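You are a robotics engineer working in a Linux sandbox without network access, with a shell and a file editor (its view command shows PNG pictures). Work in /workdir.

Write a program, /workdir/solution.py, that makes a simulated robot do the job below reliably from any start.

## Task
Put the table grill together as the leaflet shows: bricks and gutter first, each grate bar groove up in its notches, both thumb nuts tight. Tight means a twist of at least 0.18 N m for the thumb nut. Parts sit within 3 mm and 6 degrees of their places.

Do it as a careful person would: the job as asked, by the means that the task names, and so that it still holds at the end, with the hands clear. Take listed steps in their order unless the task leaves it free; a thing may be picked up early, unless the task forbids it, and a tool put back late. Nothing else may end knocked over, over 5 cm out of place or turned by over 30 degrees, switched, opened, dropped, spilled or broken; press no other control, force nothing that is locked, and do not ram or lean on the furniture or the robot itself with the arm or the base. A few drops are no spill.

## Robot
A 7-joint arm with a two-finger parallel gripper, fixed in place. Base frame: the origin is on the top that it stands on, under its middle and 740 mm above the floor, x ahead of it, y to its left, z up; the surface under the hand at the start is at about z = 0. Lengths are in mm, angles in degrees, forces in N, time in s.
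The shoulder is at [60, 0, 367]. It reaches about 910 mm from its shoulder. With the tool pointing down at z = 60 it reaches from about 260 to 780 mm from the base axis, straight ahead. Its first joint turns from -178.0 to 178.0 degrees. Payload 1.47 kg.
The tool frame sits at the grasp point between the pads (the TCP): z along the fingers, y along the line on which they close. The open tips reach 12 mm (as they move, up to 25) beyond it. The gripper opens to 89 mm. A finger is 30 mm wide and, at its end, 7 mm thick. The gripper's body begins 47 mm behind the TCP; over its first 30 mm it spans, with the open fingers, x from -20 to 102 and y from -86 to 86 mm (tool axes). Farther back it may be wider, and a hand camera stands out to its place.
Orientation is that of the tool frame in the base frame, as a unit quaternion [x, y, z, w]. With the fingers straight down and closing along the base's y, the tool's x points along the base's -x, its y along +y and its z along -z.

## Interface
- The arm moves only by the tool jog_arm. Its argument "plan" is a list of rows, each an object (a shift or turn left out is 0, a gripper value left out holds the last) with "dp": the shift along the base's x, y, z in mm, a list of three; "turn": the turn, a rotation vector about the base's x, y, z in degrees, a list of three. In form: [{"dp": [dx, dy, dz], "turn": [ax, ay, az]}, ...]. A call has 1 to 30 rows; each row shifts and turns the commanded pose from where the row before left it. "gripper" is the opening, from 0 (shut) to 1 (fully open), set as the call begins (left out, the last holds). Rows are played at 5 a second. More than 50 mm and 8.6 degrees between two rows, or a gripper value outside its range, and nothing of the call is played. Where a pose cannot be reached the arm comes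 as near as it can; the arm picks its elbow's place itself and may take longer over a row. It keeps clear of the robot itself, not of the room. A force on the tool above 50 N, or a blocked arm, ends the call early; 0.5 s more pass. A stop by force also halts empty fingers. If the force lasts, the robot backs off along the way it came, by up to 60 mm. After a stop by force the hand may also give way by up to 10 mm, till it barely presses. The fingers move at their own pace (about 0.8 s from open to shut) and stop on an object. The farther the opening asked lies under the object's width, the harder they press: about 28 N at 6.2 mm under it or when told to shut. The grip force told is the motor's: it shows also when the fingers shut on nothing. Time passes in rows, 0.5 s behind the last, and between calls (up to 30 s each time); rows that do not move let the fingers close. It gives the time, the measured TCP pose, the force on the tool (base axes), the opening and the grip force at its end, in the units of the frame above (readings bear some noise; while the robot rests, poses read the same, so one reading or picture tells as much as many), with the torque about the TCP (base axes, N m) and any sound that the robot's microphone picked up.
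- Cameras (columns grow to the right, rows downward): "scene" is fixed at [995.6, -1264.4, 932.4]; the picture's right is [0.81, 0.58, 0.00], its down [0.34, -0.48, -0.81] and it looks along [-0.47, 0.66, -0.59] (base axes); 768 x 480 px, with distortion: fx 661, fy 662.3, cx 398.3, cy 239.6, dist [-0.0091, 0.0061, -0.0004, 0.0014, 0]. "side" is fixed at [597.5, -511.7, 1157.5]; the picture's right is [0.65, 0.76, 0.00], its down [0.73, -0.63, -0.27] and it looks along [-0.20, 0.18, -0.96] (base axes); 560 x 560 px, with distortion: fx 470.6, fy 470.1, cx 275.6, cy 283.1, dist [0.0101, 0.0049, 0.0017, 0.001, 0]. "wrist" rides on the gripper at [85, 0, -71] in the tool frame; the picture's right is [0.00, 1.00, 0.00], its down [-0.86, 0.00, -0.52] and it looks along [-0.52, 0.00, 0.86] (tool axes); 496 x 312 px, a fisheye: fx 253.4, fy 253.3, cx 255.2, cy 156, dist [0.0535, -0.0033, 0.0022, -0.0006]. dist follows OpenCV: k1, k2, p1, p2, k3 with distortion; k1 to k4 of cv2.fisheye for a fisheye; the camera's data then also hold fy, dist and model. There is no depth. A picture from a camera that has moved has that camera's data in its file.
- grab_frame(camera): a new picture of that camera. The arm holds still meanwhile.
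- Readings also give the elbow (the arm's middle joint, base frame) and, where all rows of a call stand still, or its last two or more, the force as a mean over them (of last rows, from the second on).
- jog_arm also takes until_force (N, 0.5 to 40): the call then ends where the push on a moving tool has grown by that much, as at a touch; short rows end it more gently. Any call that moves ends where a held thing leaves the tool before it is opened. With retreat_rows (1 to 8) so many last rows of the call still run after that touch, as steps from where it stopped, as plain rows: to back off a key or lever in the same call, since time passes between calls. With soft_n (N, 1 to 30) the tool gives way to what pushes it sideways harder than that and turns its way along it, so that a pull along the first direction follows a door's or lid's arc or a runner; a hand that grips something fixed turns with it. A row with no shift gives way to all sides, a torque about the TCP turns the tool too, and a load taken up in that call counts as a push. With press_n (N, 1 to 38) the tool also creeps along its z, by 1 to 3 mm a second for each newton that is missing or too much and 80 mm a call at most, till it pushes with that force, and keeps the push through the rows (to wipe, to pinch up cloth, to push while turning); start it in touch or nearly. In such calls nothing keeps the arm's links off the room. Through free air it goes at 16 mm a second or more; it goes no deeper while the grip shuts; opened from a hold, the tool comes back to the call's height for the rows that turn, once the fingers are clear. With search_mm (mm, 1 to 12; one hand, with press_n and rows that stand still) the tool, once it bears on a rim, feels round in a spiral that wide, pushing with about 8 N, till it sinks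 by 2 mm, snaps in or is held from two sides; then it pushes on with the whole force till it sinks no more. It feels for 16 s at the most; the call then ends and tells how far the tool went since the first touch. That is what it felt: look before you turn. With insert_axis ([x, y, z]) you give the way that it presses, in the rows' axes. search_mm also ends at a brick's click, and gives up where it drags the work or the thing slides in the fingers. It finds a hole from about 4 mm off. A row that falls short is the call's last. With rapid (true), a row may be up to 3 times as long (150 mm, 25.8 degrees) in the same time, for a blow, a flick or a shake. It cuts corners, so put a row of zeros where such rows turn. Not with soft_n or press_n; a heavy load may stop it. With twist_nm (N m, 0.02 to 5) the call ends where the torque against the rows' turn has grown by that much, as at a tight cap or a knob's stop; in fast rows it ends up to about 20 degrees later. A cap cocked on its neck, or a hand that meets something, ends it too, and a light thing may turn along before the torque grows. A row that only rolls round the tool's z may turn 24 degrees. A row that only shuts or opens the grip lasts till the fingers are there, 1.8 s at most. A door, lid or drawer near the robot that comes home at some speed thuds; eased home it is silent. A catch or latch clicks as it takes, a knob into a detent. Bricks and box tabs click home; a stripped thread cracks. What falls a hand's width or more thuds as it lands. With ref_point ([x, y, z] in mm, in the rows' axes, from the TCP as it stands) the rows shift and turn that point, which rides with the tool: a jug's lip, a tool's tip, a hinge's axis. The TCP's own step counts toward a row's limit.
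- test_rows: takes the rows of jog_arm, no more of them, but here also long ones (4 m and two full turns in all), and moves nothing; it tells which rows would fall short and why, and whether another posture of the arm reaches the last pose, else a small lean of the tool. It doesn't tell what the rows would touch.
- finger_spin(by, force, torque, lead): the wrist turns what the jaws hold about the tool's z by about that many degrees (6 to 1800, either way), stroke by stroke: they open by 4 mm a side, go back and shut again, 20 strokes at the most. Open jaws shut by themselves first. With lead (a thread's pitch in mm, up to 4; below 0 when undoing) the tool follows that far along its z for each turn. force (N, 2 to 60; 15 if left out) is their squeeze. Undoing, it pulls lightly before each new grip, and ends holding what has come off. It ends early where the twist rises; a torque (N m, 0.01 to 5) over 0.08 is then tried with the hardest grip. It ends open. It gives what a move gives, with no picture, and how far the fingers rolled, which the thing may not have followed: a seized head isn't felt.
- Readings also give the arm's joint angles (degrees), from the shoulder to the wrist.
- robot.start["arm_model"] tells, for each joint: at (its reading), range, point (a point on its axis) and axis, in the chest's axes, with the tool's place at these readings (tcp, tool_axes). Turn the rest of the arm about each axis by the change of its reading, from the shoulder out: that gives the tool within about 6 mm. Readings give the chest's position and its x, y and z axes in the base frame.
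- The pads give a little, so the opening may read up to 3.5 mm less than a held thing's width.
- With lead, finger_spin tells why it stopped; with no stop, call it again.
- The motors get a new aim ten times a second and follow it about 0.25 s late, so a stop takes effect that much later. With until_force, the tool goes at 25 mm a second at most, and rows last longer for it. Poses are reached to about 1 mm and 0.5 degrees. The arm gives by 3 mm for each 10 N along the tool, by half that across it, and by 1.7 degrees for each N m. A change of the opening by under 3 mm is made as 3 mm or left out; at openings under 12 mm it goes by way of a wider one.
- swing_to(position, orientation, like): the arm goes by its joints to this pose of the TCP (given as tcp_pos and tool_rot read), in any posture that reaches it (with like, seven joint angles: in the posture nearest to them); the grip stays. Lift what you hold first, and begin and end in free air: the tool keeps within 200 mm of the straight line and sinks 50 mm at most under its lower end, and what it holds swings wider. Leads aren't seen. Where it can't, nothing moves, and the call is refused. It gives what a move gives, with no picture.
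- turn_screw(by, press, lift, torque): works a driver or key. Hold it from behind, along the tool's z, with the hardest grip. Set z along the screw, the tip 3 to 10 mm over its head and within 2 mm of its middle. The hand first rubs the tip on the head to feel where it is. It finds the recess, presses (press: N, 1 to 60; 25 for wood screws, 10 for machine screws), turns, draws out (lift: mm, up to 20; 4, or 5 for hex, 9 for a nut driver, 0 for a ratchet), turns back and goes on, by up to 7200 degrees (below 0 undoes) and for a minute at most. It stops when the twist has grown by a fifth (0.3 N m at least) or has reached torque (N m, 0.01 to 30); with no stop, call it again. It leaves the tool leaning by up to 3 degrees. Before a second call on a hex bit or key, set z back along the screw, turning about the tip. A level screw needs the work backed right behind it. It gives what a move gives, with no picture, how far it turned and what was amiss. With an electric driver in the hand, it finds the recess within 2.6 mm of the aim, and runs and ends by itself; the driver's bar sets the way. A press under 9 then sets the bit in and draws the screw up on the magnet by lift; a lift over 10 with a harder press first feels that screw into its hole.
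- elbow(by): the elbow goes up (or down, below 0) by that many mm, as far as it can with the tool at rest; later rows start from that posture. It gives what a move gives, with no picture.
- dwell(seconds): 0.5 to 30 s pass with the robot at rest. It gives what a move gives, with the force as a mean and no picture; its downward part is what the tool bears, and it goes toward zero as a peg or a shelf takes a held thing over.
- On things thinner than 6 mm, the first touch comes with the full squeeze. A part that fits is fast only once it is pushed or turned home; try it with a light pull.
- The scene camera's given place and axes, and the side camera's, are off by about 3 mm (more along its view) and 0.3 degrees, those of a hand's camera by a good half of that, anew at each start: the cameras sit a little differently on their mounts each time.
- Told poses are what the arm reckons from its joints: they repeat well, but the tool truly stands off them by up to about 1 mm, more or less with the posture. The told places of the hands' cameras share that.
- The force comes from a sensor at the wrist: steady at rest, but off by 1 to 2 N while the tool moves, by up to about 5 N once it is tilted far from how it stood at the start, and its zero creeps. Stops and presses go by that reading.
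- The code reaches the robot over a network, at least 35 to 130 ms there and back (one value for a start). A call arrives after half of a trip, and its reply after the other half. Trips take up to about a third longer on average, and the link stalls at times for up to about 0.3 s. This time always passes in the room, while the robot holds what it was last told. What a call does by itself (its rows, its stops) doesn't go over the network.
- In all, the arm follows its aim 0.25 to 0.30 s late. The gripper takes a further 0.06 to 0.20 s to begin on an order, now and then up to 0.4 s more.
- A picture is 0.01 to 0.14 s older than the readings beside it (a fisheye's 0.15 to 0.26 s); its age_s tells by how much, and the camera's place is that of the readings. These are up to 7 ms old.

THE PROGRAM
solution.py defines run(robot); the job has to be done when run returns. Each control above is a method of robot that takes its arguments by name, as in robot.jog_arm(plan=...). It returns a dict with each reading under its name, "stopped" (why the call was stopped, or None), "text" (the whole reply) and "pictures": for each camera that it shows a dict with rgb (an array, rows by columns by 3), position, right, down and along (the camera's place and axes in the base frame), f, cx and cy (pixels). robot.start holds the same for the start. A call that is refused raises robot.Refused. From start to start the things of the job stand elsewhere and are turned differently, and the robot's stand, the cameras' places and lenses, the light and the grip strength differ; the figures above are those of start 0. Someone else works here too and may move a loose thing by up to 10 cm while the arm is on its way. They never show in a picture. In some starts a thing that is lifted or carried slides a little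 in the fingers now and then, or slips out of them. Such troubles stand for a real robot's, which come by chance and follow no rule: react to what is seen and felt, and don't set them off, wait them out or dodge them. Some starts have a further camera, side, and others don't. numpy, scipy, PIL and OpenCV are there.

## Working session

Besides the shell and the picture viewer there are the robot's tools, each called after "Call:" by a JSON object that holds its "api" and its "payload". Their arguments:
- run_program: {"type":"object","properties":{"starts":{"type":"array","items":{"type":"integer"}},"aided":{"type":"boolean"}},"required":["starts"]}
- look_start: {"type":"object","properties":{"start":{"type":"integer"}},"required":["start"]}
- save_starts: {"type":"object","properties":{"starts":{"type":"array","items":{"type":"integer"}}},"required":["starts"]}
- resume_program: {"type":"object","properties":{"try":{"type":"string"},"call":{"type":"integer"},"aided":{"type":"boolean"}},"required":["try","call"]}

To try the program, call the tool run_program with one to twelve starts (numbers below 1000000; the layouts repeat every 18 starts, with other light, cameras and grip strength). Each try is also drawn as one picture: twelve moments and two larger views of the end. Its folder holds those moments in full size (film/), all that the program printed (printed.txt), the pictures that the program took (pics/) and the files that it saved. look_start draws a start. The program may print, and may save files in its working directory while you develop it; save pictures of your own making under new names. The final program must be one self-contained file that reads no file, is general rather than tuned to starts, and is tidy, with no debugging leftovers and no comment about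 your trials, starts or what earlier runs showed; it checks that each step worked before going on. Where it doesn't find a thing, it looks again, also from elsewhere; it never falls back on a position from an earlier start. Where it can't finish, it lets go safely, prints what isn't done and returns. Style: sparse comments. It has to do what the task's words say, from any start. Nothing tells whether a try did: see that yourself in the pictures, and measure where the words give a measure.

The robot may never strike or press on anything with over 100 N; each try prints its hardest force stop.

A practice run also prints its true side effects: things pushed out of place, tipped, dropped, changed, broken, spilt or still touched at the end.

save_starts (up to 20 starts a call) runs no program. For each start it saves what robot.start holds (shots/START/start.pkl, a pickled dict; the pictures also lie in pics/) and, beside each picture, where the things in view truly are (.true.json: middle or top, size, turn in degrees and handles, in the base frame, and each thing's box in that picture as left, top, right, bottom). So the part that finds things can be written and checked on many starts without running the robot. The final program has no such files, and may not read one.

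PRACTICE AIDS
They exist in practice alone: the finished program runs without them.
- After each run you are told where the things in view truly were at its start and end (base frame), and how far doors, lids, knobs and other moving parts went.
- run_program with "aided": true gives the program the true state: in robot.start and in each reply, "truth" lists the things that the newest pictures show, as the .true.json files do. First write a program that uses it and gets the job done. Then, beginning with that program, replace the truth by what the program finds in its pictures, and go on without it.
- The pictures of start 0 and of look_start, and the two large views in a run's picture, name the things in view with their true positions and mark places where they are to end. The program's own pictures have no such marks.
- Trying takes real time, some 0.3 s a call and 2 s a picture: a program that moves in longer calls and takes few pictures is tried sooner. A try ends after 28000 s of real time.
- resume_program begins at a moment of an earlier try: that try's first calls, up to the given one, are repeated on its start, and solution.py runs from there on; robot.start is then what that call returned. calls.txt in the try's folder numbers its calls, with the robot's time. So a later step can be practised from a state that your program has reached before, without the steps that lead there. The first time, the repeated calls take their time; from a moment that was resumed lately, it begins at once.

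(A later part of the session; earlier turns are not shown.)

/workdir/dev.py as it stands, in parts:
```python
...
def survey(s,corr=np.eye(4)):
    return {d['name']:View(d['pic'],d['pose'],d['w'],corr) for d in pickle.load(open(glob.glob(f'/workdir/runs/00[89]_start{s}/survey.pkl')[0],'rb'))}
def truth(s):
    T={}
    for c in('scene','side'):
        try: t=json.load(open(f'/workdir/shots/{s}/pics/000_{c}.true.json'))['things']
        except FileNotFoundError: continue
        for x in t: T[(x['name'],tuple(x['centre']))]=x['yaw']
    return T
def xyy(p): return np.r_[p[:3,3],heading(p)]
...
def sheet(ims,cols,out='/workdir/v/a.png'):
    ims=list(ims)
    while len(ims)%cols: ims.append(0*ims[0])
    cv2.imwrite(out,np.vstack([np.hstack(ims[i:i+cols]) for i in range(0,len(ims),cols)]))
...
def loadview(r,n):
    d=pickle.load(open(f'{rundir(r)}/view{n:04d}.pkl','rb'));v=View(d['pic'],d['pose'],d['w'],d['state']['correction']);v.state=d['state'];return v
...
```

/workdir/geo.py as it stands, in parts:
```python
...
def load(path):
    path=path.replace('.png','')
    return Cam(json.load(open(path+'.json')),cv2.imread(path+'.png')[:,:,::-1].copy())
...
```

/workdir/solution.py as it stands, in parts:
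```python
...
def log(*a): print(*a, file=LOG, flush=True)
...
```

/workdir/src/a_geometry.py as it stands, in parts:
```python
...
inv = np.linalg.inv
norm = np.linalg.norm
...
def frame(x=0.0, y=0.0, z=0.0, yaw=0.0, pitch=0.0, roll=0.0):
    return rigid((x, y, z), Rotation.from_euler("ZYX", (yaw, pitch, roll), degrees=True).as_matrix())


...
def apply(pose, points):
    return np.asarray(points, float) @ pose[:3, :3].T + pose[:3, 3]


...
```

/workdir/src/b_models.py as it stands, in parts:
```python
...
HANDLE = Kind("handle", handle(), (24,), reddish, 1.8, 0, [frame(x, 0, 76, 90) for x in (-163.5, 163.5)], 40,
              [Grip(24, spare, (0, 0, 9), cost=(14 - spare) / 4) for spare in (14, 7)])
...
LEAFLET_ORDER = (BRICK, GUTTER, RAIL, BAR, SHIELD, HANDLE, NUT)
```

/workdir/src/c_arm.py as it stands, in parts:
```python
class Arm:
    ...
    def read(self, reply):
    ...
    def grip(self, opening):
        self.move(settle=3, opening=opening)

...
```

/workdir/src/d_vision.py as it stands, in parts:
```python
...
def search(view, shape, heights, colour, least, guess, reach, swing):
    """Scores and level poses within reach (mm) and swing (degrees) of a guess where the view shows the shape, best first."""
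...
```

View /workdir/v/a.png

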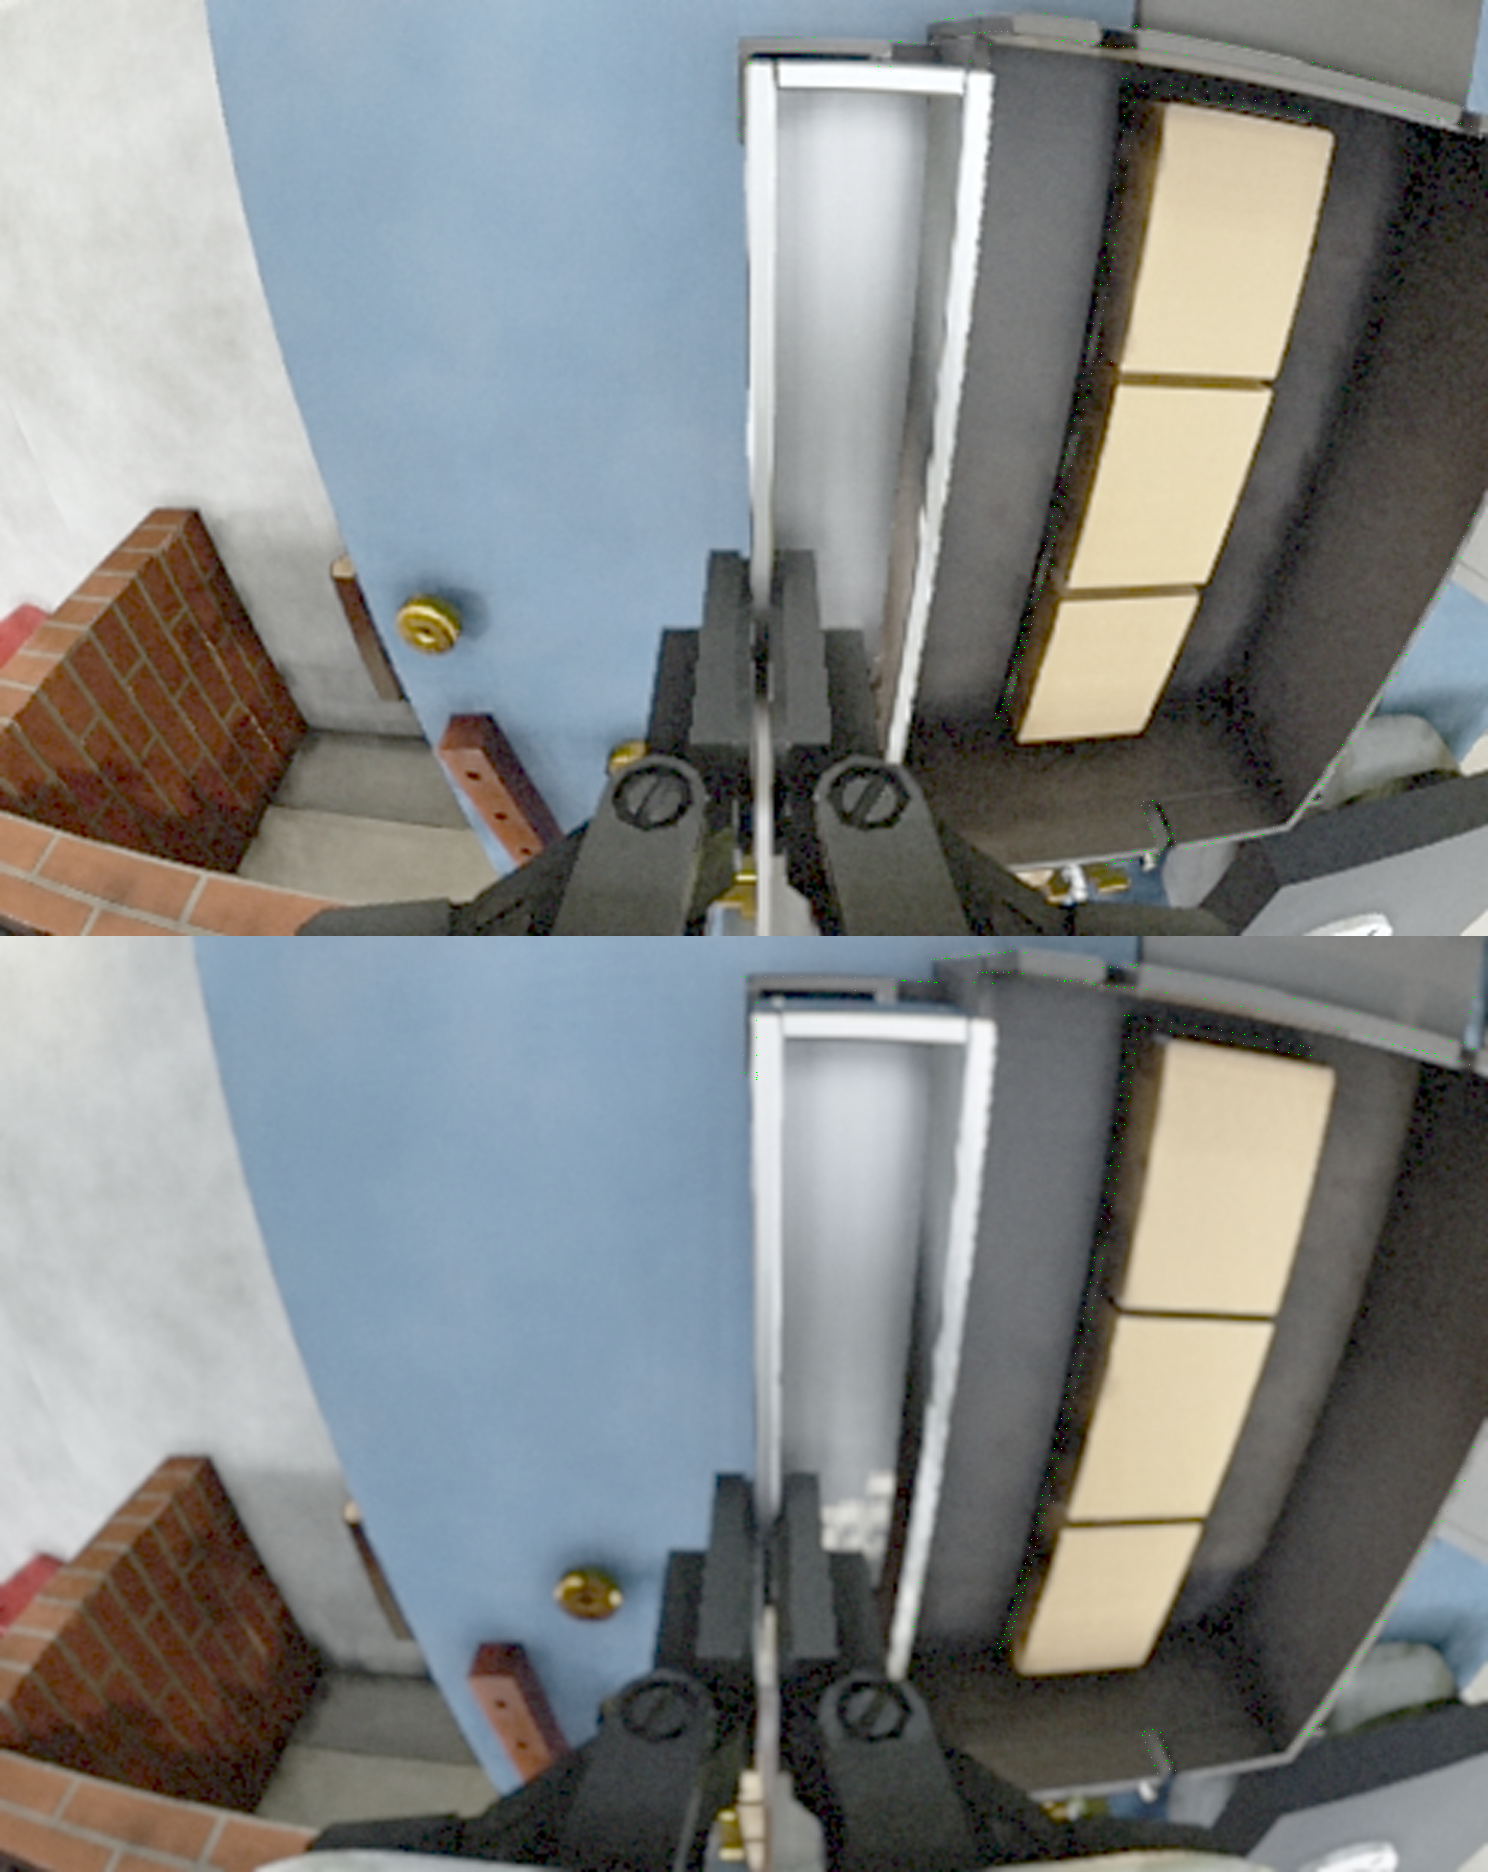

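```bash
cd /workdir && rm v/a.png; ls runs/020_start2/film runs/020_start2/pics | tail -22 | tr '\n' ' '; grep -n "handle" runs/020_start2/log.txt | head -8 | cut -c1-150; python - <<'E'
import cv2,glob,numpy as np
f=sorted(glob.glob('/workdir/runs/020_start2/pics/*scene.png'))[-1]
a=cv2.imread(f);b=cv2.imread(sorted(glob.glob('/workdir/shots/2/pics/*scene.png'))[0])
cv2.imwrite('/workdir/v/a.png',np.hstack([cv2.resize(a,None,fx=1.3,fy=1.3),cv2.resize(b,None,fx=1.3,fy=1.3)]))
E
```

```text
350_wrist.json 350_wrist.png 357_wrist.json 357_wrist.png 361_wrist.json 361_wrist.png 369_wrist.json 369_wrist.png 376_wrist.json 376_wrist.png 382_wrist.json 382_wrist.png 388_wrist.json 388_wrist.png 392_wrist.json 392_wrist.png 401_wrist.json 401_wrist.png 407_wrist.json 407_wrist.png 410_scene.json 410_scene.png 33:  search handle [1.68 1.42]
34:  refine handle share 0.99 change [-0.22 -0.01 -0.   -0.    0.    0.75] at [ 490.3  -102.77   -0.  ] 72.13
35:  refine handle share 0.84 change [ 1.04 -0.79 -0.   -0.    0.   -1.06] at [439.15  76.49  -0.  ] 88.94
692:  plan handle grip 0 take psi -108 give psi 175
697:  search handle [1.69]
698:  refine handle share 1.00 change [0.34 0.56 0.   0.   0.   0.01] at [ 490.72 -103.26   -0.  ] -107.87
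707:  refine handle share 0.95 change [-0.56 -0.06 -0.34 -0.02 -0.19  0.04] at [ 220.8  -471.21  155.72] 174.58
716:  refine handle share 0.88 change [ 0.52 -0.05  0.34  0.01 -0.77  0.06] at [ 219.78 -471.31   77.06] 174.18
```

View /workdir/v/a.png

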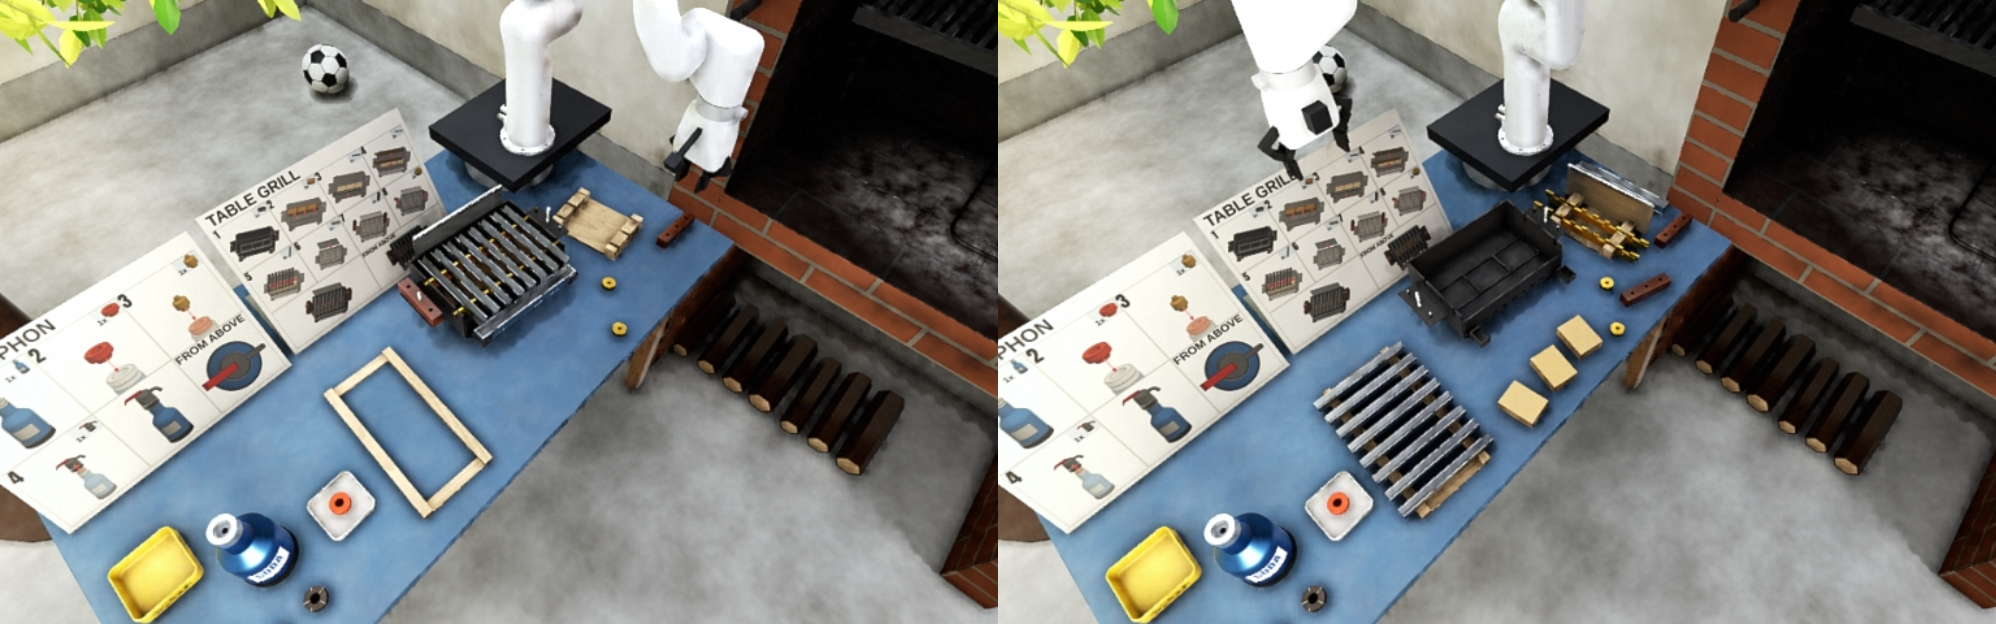

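```bash
cd /workdir && rm v/a.png; ls shots/*/pics/000_side.png | tr '\n' ' '; python - <<'E'
import cv2,glob,numpy as np
ims=[]
for s in range(18):
    a=cv2.imread(f'/workdir/shots/{s}/pics/000_scene.png')[:300,380:720].copy();cv2.putText(a,str(s),(4,16),0,0.6,(0,255,255),2);ims.append(a)
cv2.imwrite('/workdir/v/a.png',np.vstack([np.hstack(ims[i:i+6]) for i in (0,6,12)]))
E
```

```text
shots/0/pics/000_side.png shots/1/pics/000_side.png shots/10/pics/000_side.png shots/11/pics/000_side.png shots/12/pics/000_side.png shots/13/pics/000_side.png shots/14/pics/000_side.png shots/15/pics/000_side.png shots/16/pics/000_side.png shots/17/pics/000_side.png shots/2/pics/000_side.png shots/3/pics/000_side.png shots/4/pics/000_side.png shots/5/pics/000_side.png shots/6/pics/000_side.png shots/7/pics/000_side.png shots/8/pics/000_side.png shots/9/pics/000_side.png 
```

View /workdir/v/a.png

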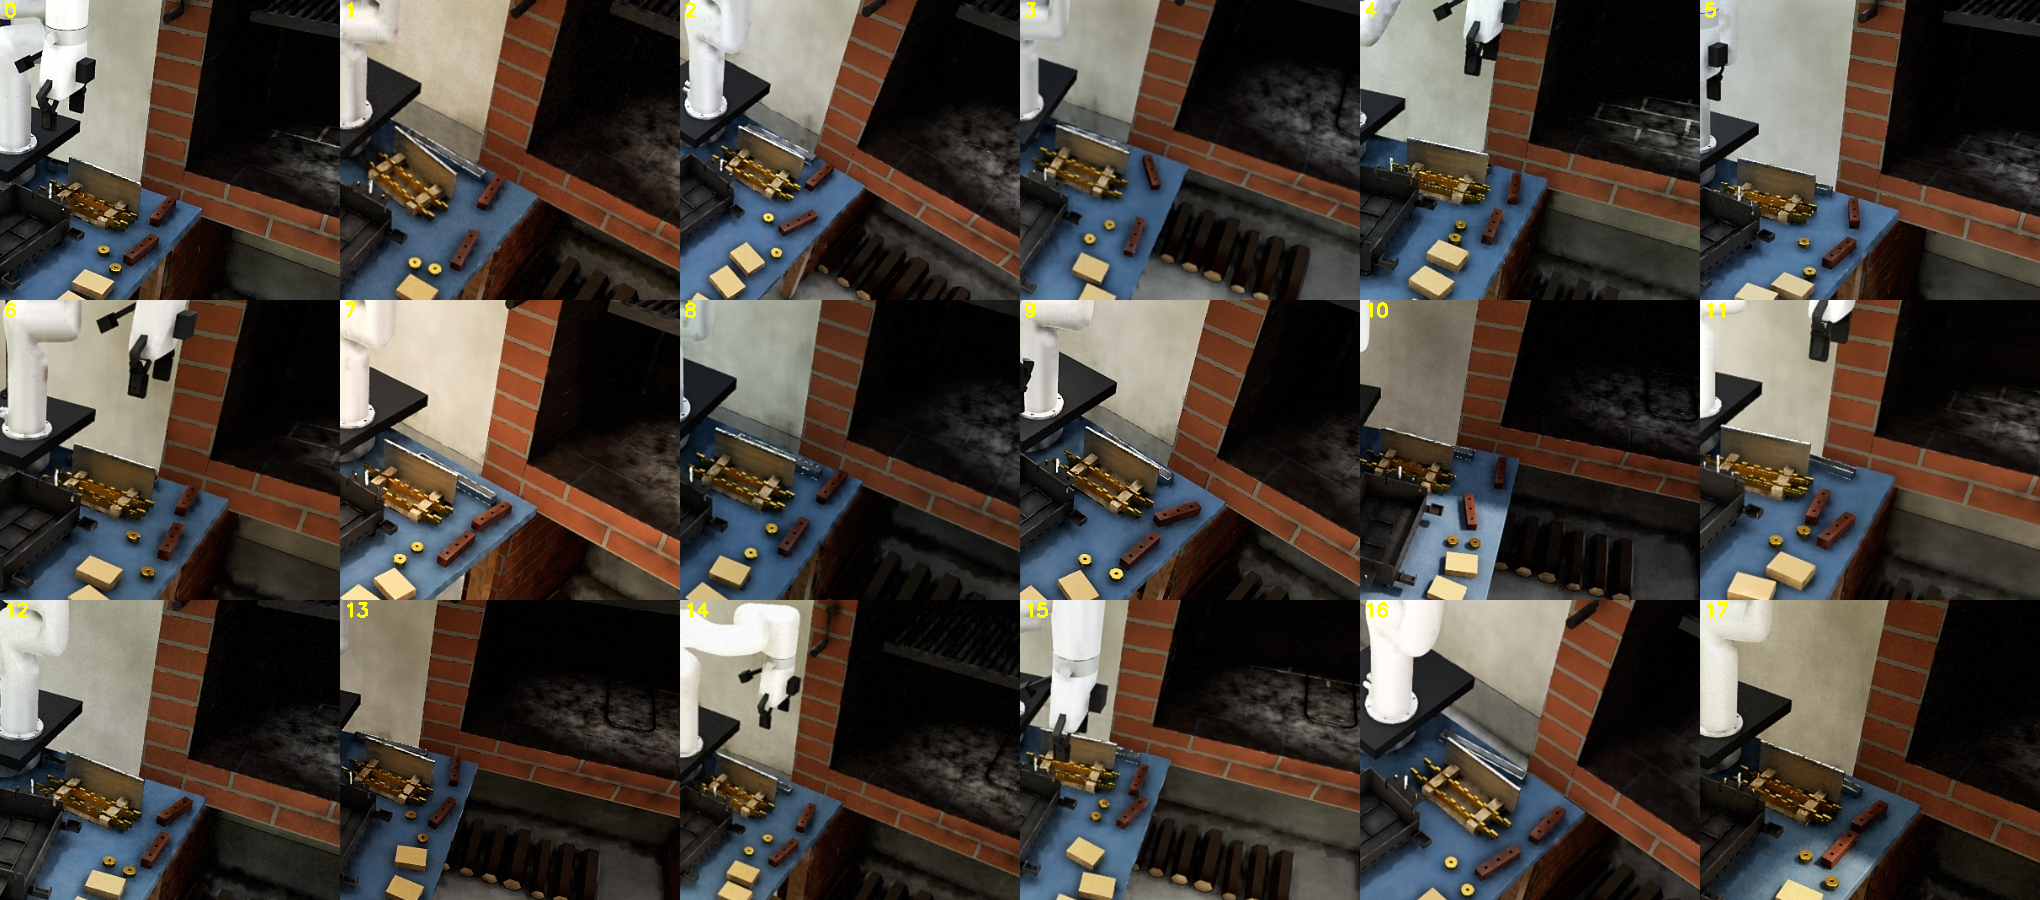

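```bash
cd /workdir && rm v/a.png; cat > t.py <<'E'
import cv2,json,numpy as np
ims=[]
for s,(x0,y0) in ((0,(520,0)),(2,(530,0)),(14,(480,0))):
    a=cv2.imread(f'shots/{s}/pics/000_scene.png');b=cv2.imread(f'shots/{s}/pics/000_side.png')
    g=lambda i:(255*(i/255)**0.6).astype('u1')
    ims.append(np.vstack([cv2.resize(g(a[y0:y0+70,x0:x0+70]),None,fx=8,fy=8,interpolation=cv2.INTER_CUBIC),g(b)]))
cv2.imwrite('v/a.png',np.hstack(ims))
E
python t.py
```

```text
(no output)
```

View /workdir/v/a.png

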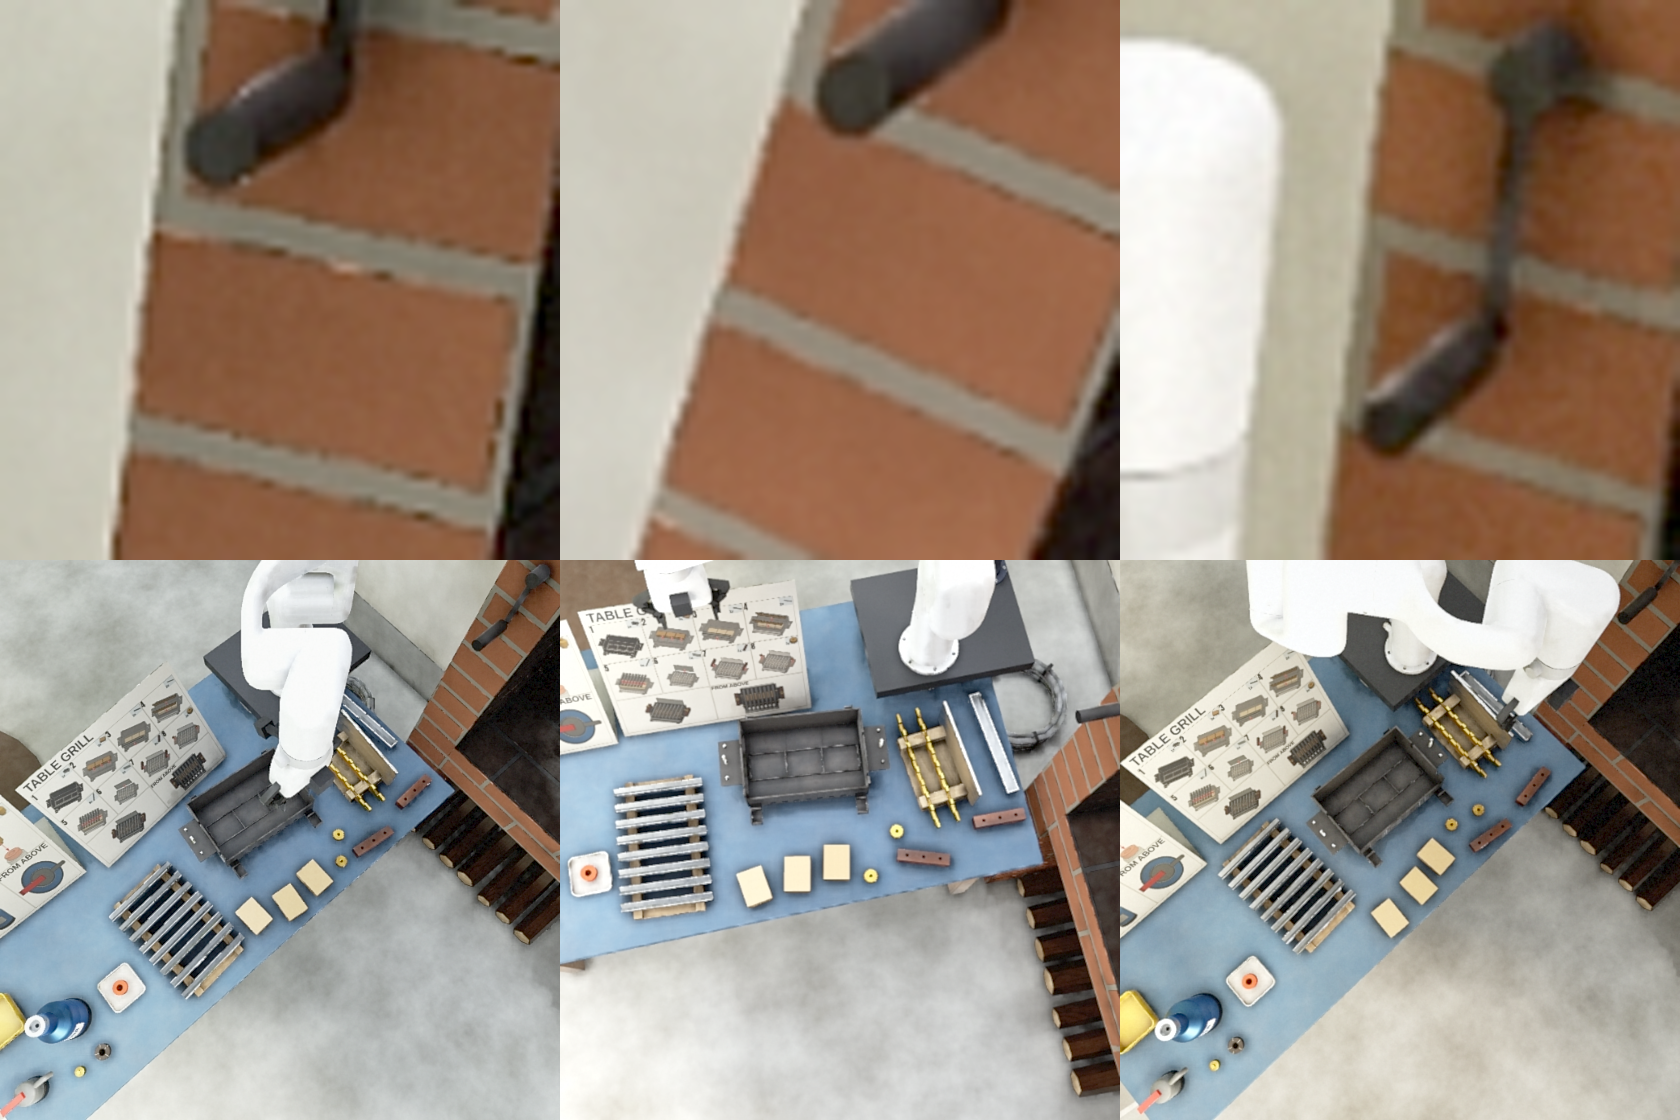

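```bash
cd /workdir && cat > t.py <<'E'
exec(open('dev.py').read().split("if __name__")[0])
def ray(s,c,px):
    j=json.load(open(f'shots/{s}/pics/000_{c}.json'));K=np.array([[j['f'],0,j['cx']],[0,j['fy'],j['cy']],[0,0,1]])
    x=cv2.undistortPoints(np.array([[px]],float),K,np.array(j['dist']))[0,0];d=np.c_[j['right'],j['down'],j['along']]@np.r_[x,1];return np.array(j['position']),d/norm(d)
for s,a,b in((0,(547.3,18.3),(477,85)),(2,(566.4,11.6),(519,156)),(14,(513,53),(503,57))):
    A=np.zeros((3,3));B=np.zeros(3)
    for c,p in(('scene',a),('side',b)):
        o,d=ray(s,c,p);M=np.eye(3)-np.outer(d,d);A+=M;B+=M@o
    print(s,np.linalg.solve(A,B))
st=pickle.load(open('shots/2/start.pkl','rb'));print(st['arm_model'])
cal=pickle.load(open('cal.pkl','rb'))
for s in range(18):
    T=truth(s);g=[c for (n,c) in T if 'gutter' in n][0];sh=[c for (n,c) in T if 'shield' in n][0];b=[c for (n,c) in T if 'firebox' in n][0]
    V=survey(s,cal[s][0]);H=[]
    for v in V.values():
        for sc,p in search(v,HANDLE.shape,(24,),reddish,1.1,frame(450,-50,0),150,90):
            if all(norm(p[:2,3]-h[:2])>20 for h in H):H.append(xyy(p)[[0,1,3]].round())
    print(s,b[:2],g[:2],sh[:2],*H)
E
python t.py
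```

```text
0 [413.92 105.68 472.87]
2 [407.72 103.06 465.29]
14 [405.4  100.88 475.96]
{'at': [-95.07, 1.66, -1.01, 118.43, 0.04, 59.96, 83.88], 'range': [[-175.0, 175.0], [-116.0, 118.0], [-175.0, 175.0], [-3.0, 181.0], [-175.0, 175.0], [-95.0, 178.0], [-175.0, 175.0]], 'point': [[60.0, 0.0, 0.0], [60.0, 0.0, 0.0], [59.2, -8.5, 292.9], [53.7, -60.6, 291.4], [18.1, -393.9, 186.7], [18.1, -393.9, 186.7], [10.1, -469.4, 89.6]], 'axis': [[0.0, 0.0, 1.0], [0.9961, -0.0884, 0.0], [-0.0026, -0.0289, 0.9996], [0.9944, -0.106, -0.0005], [-0.0919, -0.8603, -0.5014], [0.9943, -0.1063, 0.0001], [0.0002, 0.0009, -1.0]], 'slides': [False, False, False, False, False, False, False], 'tcp': [10.1, -469.3, -60.2], 'tool_axes': [[-1.0, -0.0004, -0.0002], [-0.0004, 1.0, 0.0009], [0.0002, 0.0009, -1.0]]}
0 (273.0, -298.0) (235.0, 107.0) (320.0, 32.0) [482.  58. -87.] [ 510. -114.   84.]
1 (288.0, -323.0) (292.0, 111.0) (288.0, 20.0) [456.  74. -84.] [318.  20. -12.] [ 502. -120.  -78.]
2 (256.0, -311.0) (268.0, 108.0) (292.0, 18.0) [440.  76. -90.] [ 490. -104.   71.]
3 (243.0, -357.0) (255.0, 56.0) (289.0, -20.0) [464.  14. -56.] [ 496. -198.  -84.]
4 (314.0, -294.0) (338.0, 99.0) (356.0, 25.0) [542.  38. -74.] [ 550. -138.  -84.]
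5 (310.0, -313.0) (302.0, 105.0) (301.0, 28.0) [518.  50. -65.] [ 564. -130.   84.]
6 (262.0, -315.0) (266.0, 88.0) (295.0, 23.0) [476.  66. -84.] [ 510. -108.  -84.]
7 (289.0, -312.0) (346.0, 82.0) (296.0, 0.0) [500.  30.  84.] [ 510. -112.  -87.]
8 (257.0, -318.0) (336.0, 101.0) (309.0, 23.0) [ 500. -118.  -87.] [500.  74.  87.]
9 (267.0, -287.0) (297.0, 107.0) (306.0, 33.0) [492.  22.  65.] [ 500. -122.  -90.]
10 (330.0, -292.0) (349.0, 110.0) (311.0, 31.0) [ 506. -124.  -71.] [556.  52. -84.]
11 (248.0, -364.0) (346.0, 50.0) (262.0, -28.0) [ 502. -184.   78.] [ 440. -126.  -84.] [300. -18.   6.]
12 (267.0, -361.0) (243.0, 25.0) (319.0, -32.0) [ 516. -172.  -90.] [504. -14.  74.]
13 (274.0, -320.0) (274.0, 118.0) (334.0, 11.0) [362.  12.  -9.] [ 502. -108.   74.] [494.  72. -84.]
14 (278.0, -290.0) (281.0, 89.0) (271.0, 32.0) [496.  10. -81.] [ 512. -156.   84.]
15 (255.0, -345.0) (345.0, 49.0) (298.0, -22.0) [486. -42. -90.] [ 502. -168.   74.]
16 (258.0, -308.0) (274.0, 100.0) (330.0, 23.0) [ 500. -112.   84.] [516.  46. -87.]
17 (275.0, -308.0) (303.0, 95.0) (290.0, 23.0) [480.  20.  84.] [ 480. -114.  -90.]
```

```bash
cd /workdir && rm -f v/a.png; cat > ih.py <<'E'
exec(open('/workdir/dev.py').read().split("if __name__")[0])
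import os
KIND={k.name:k for k in LEAFLET_ORDER}
def inhand(run):
    out=[]
    for d in sorted(glob.glob(f'/workdir/runs/{run}*')):
        L=open(d+'/log.txt').read().split('\n');first=False;grip=None
        for l in L:
            if l.startswith('  plan'): name=l[7:].split(' grip')[0];grip=KIND[name].grips[int(l.split('grip ')[1].split()[0])];first=True;holding=False
            if l.startswith('    #') and grip: holding=float(l.split(' w=')[1].split()[0].split('/')[1])>10 and float(l.split(' w=')[1].split('/')[0])>1
            if l.startswith('  LOOK') and grip and holding:
                n=int(l.split()[1]);D=pickle.load(open(f'{d}/view{n:04d}.pkl','rb'));held=inv(grip.pose);t=None
                cz={'grate bar':5.5}.get(name,KIND[name].shape.bounds[0,2].mean())
                for x in D['truth'] or ():
                    if x['name']==name and norm(apply(inv(D['pose']@held),x['centre'])-(0,0,cz))<15: t=np.r_[apply(inv(D['pose']@held),x['centre'])-(0,0,cz),x['tilt']]
                out.append((d,n,name,held,t,first,cz));first=False
    return out
if __name__=='__main__':
    D=inhand('020');ims=[]
    for name,pick in(('grate bar',[('start10',223),('start10',249)]),('wind shield',[('start4',352),('start9',300)]),('fat gutter',[('start4',90)])):
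        for s,n in pick:
            v=loadview('020_'+s,n);ims.append(cv2.resize(v.image[:,196:316,::-1].astype('u1'),None,fx=3,fy=3,interpolation=cv2.INTER_CUBIC))
    sheet(ims,5);print(len(D))
E
python ih.py
```

```text
155
```

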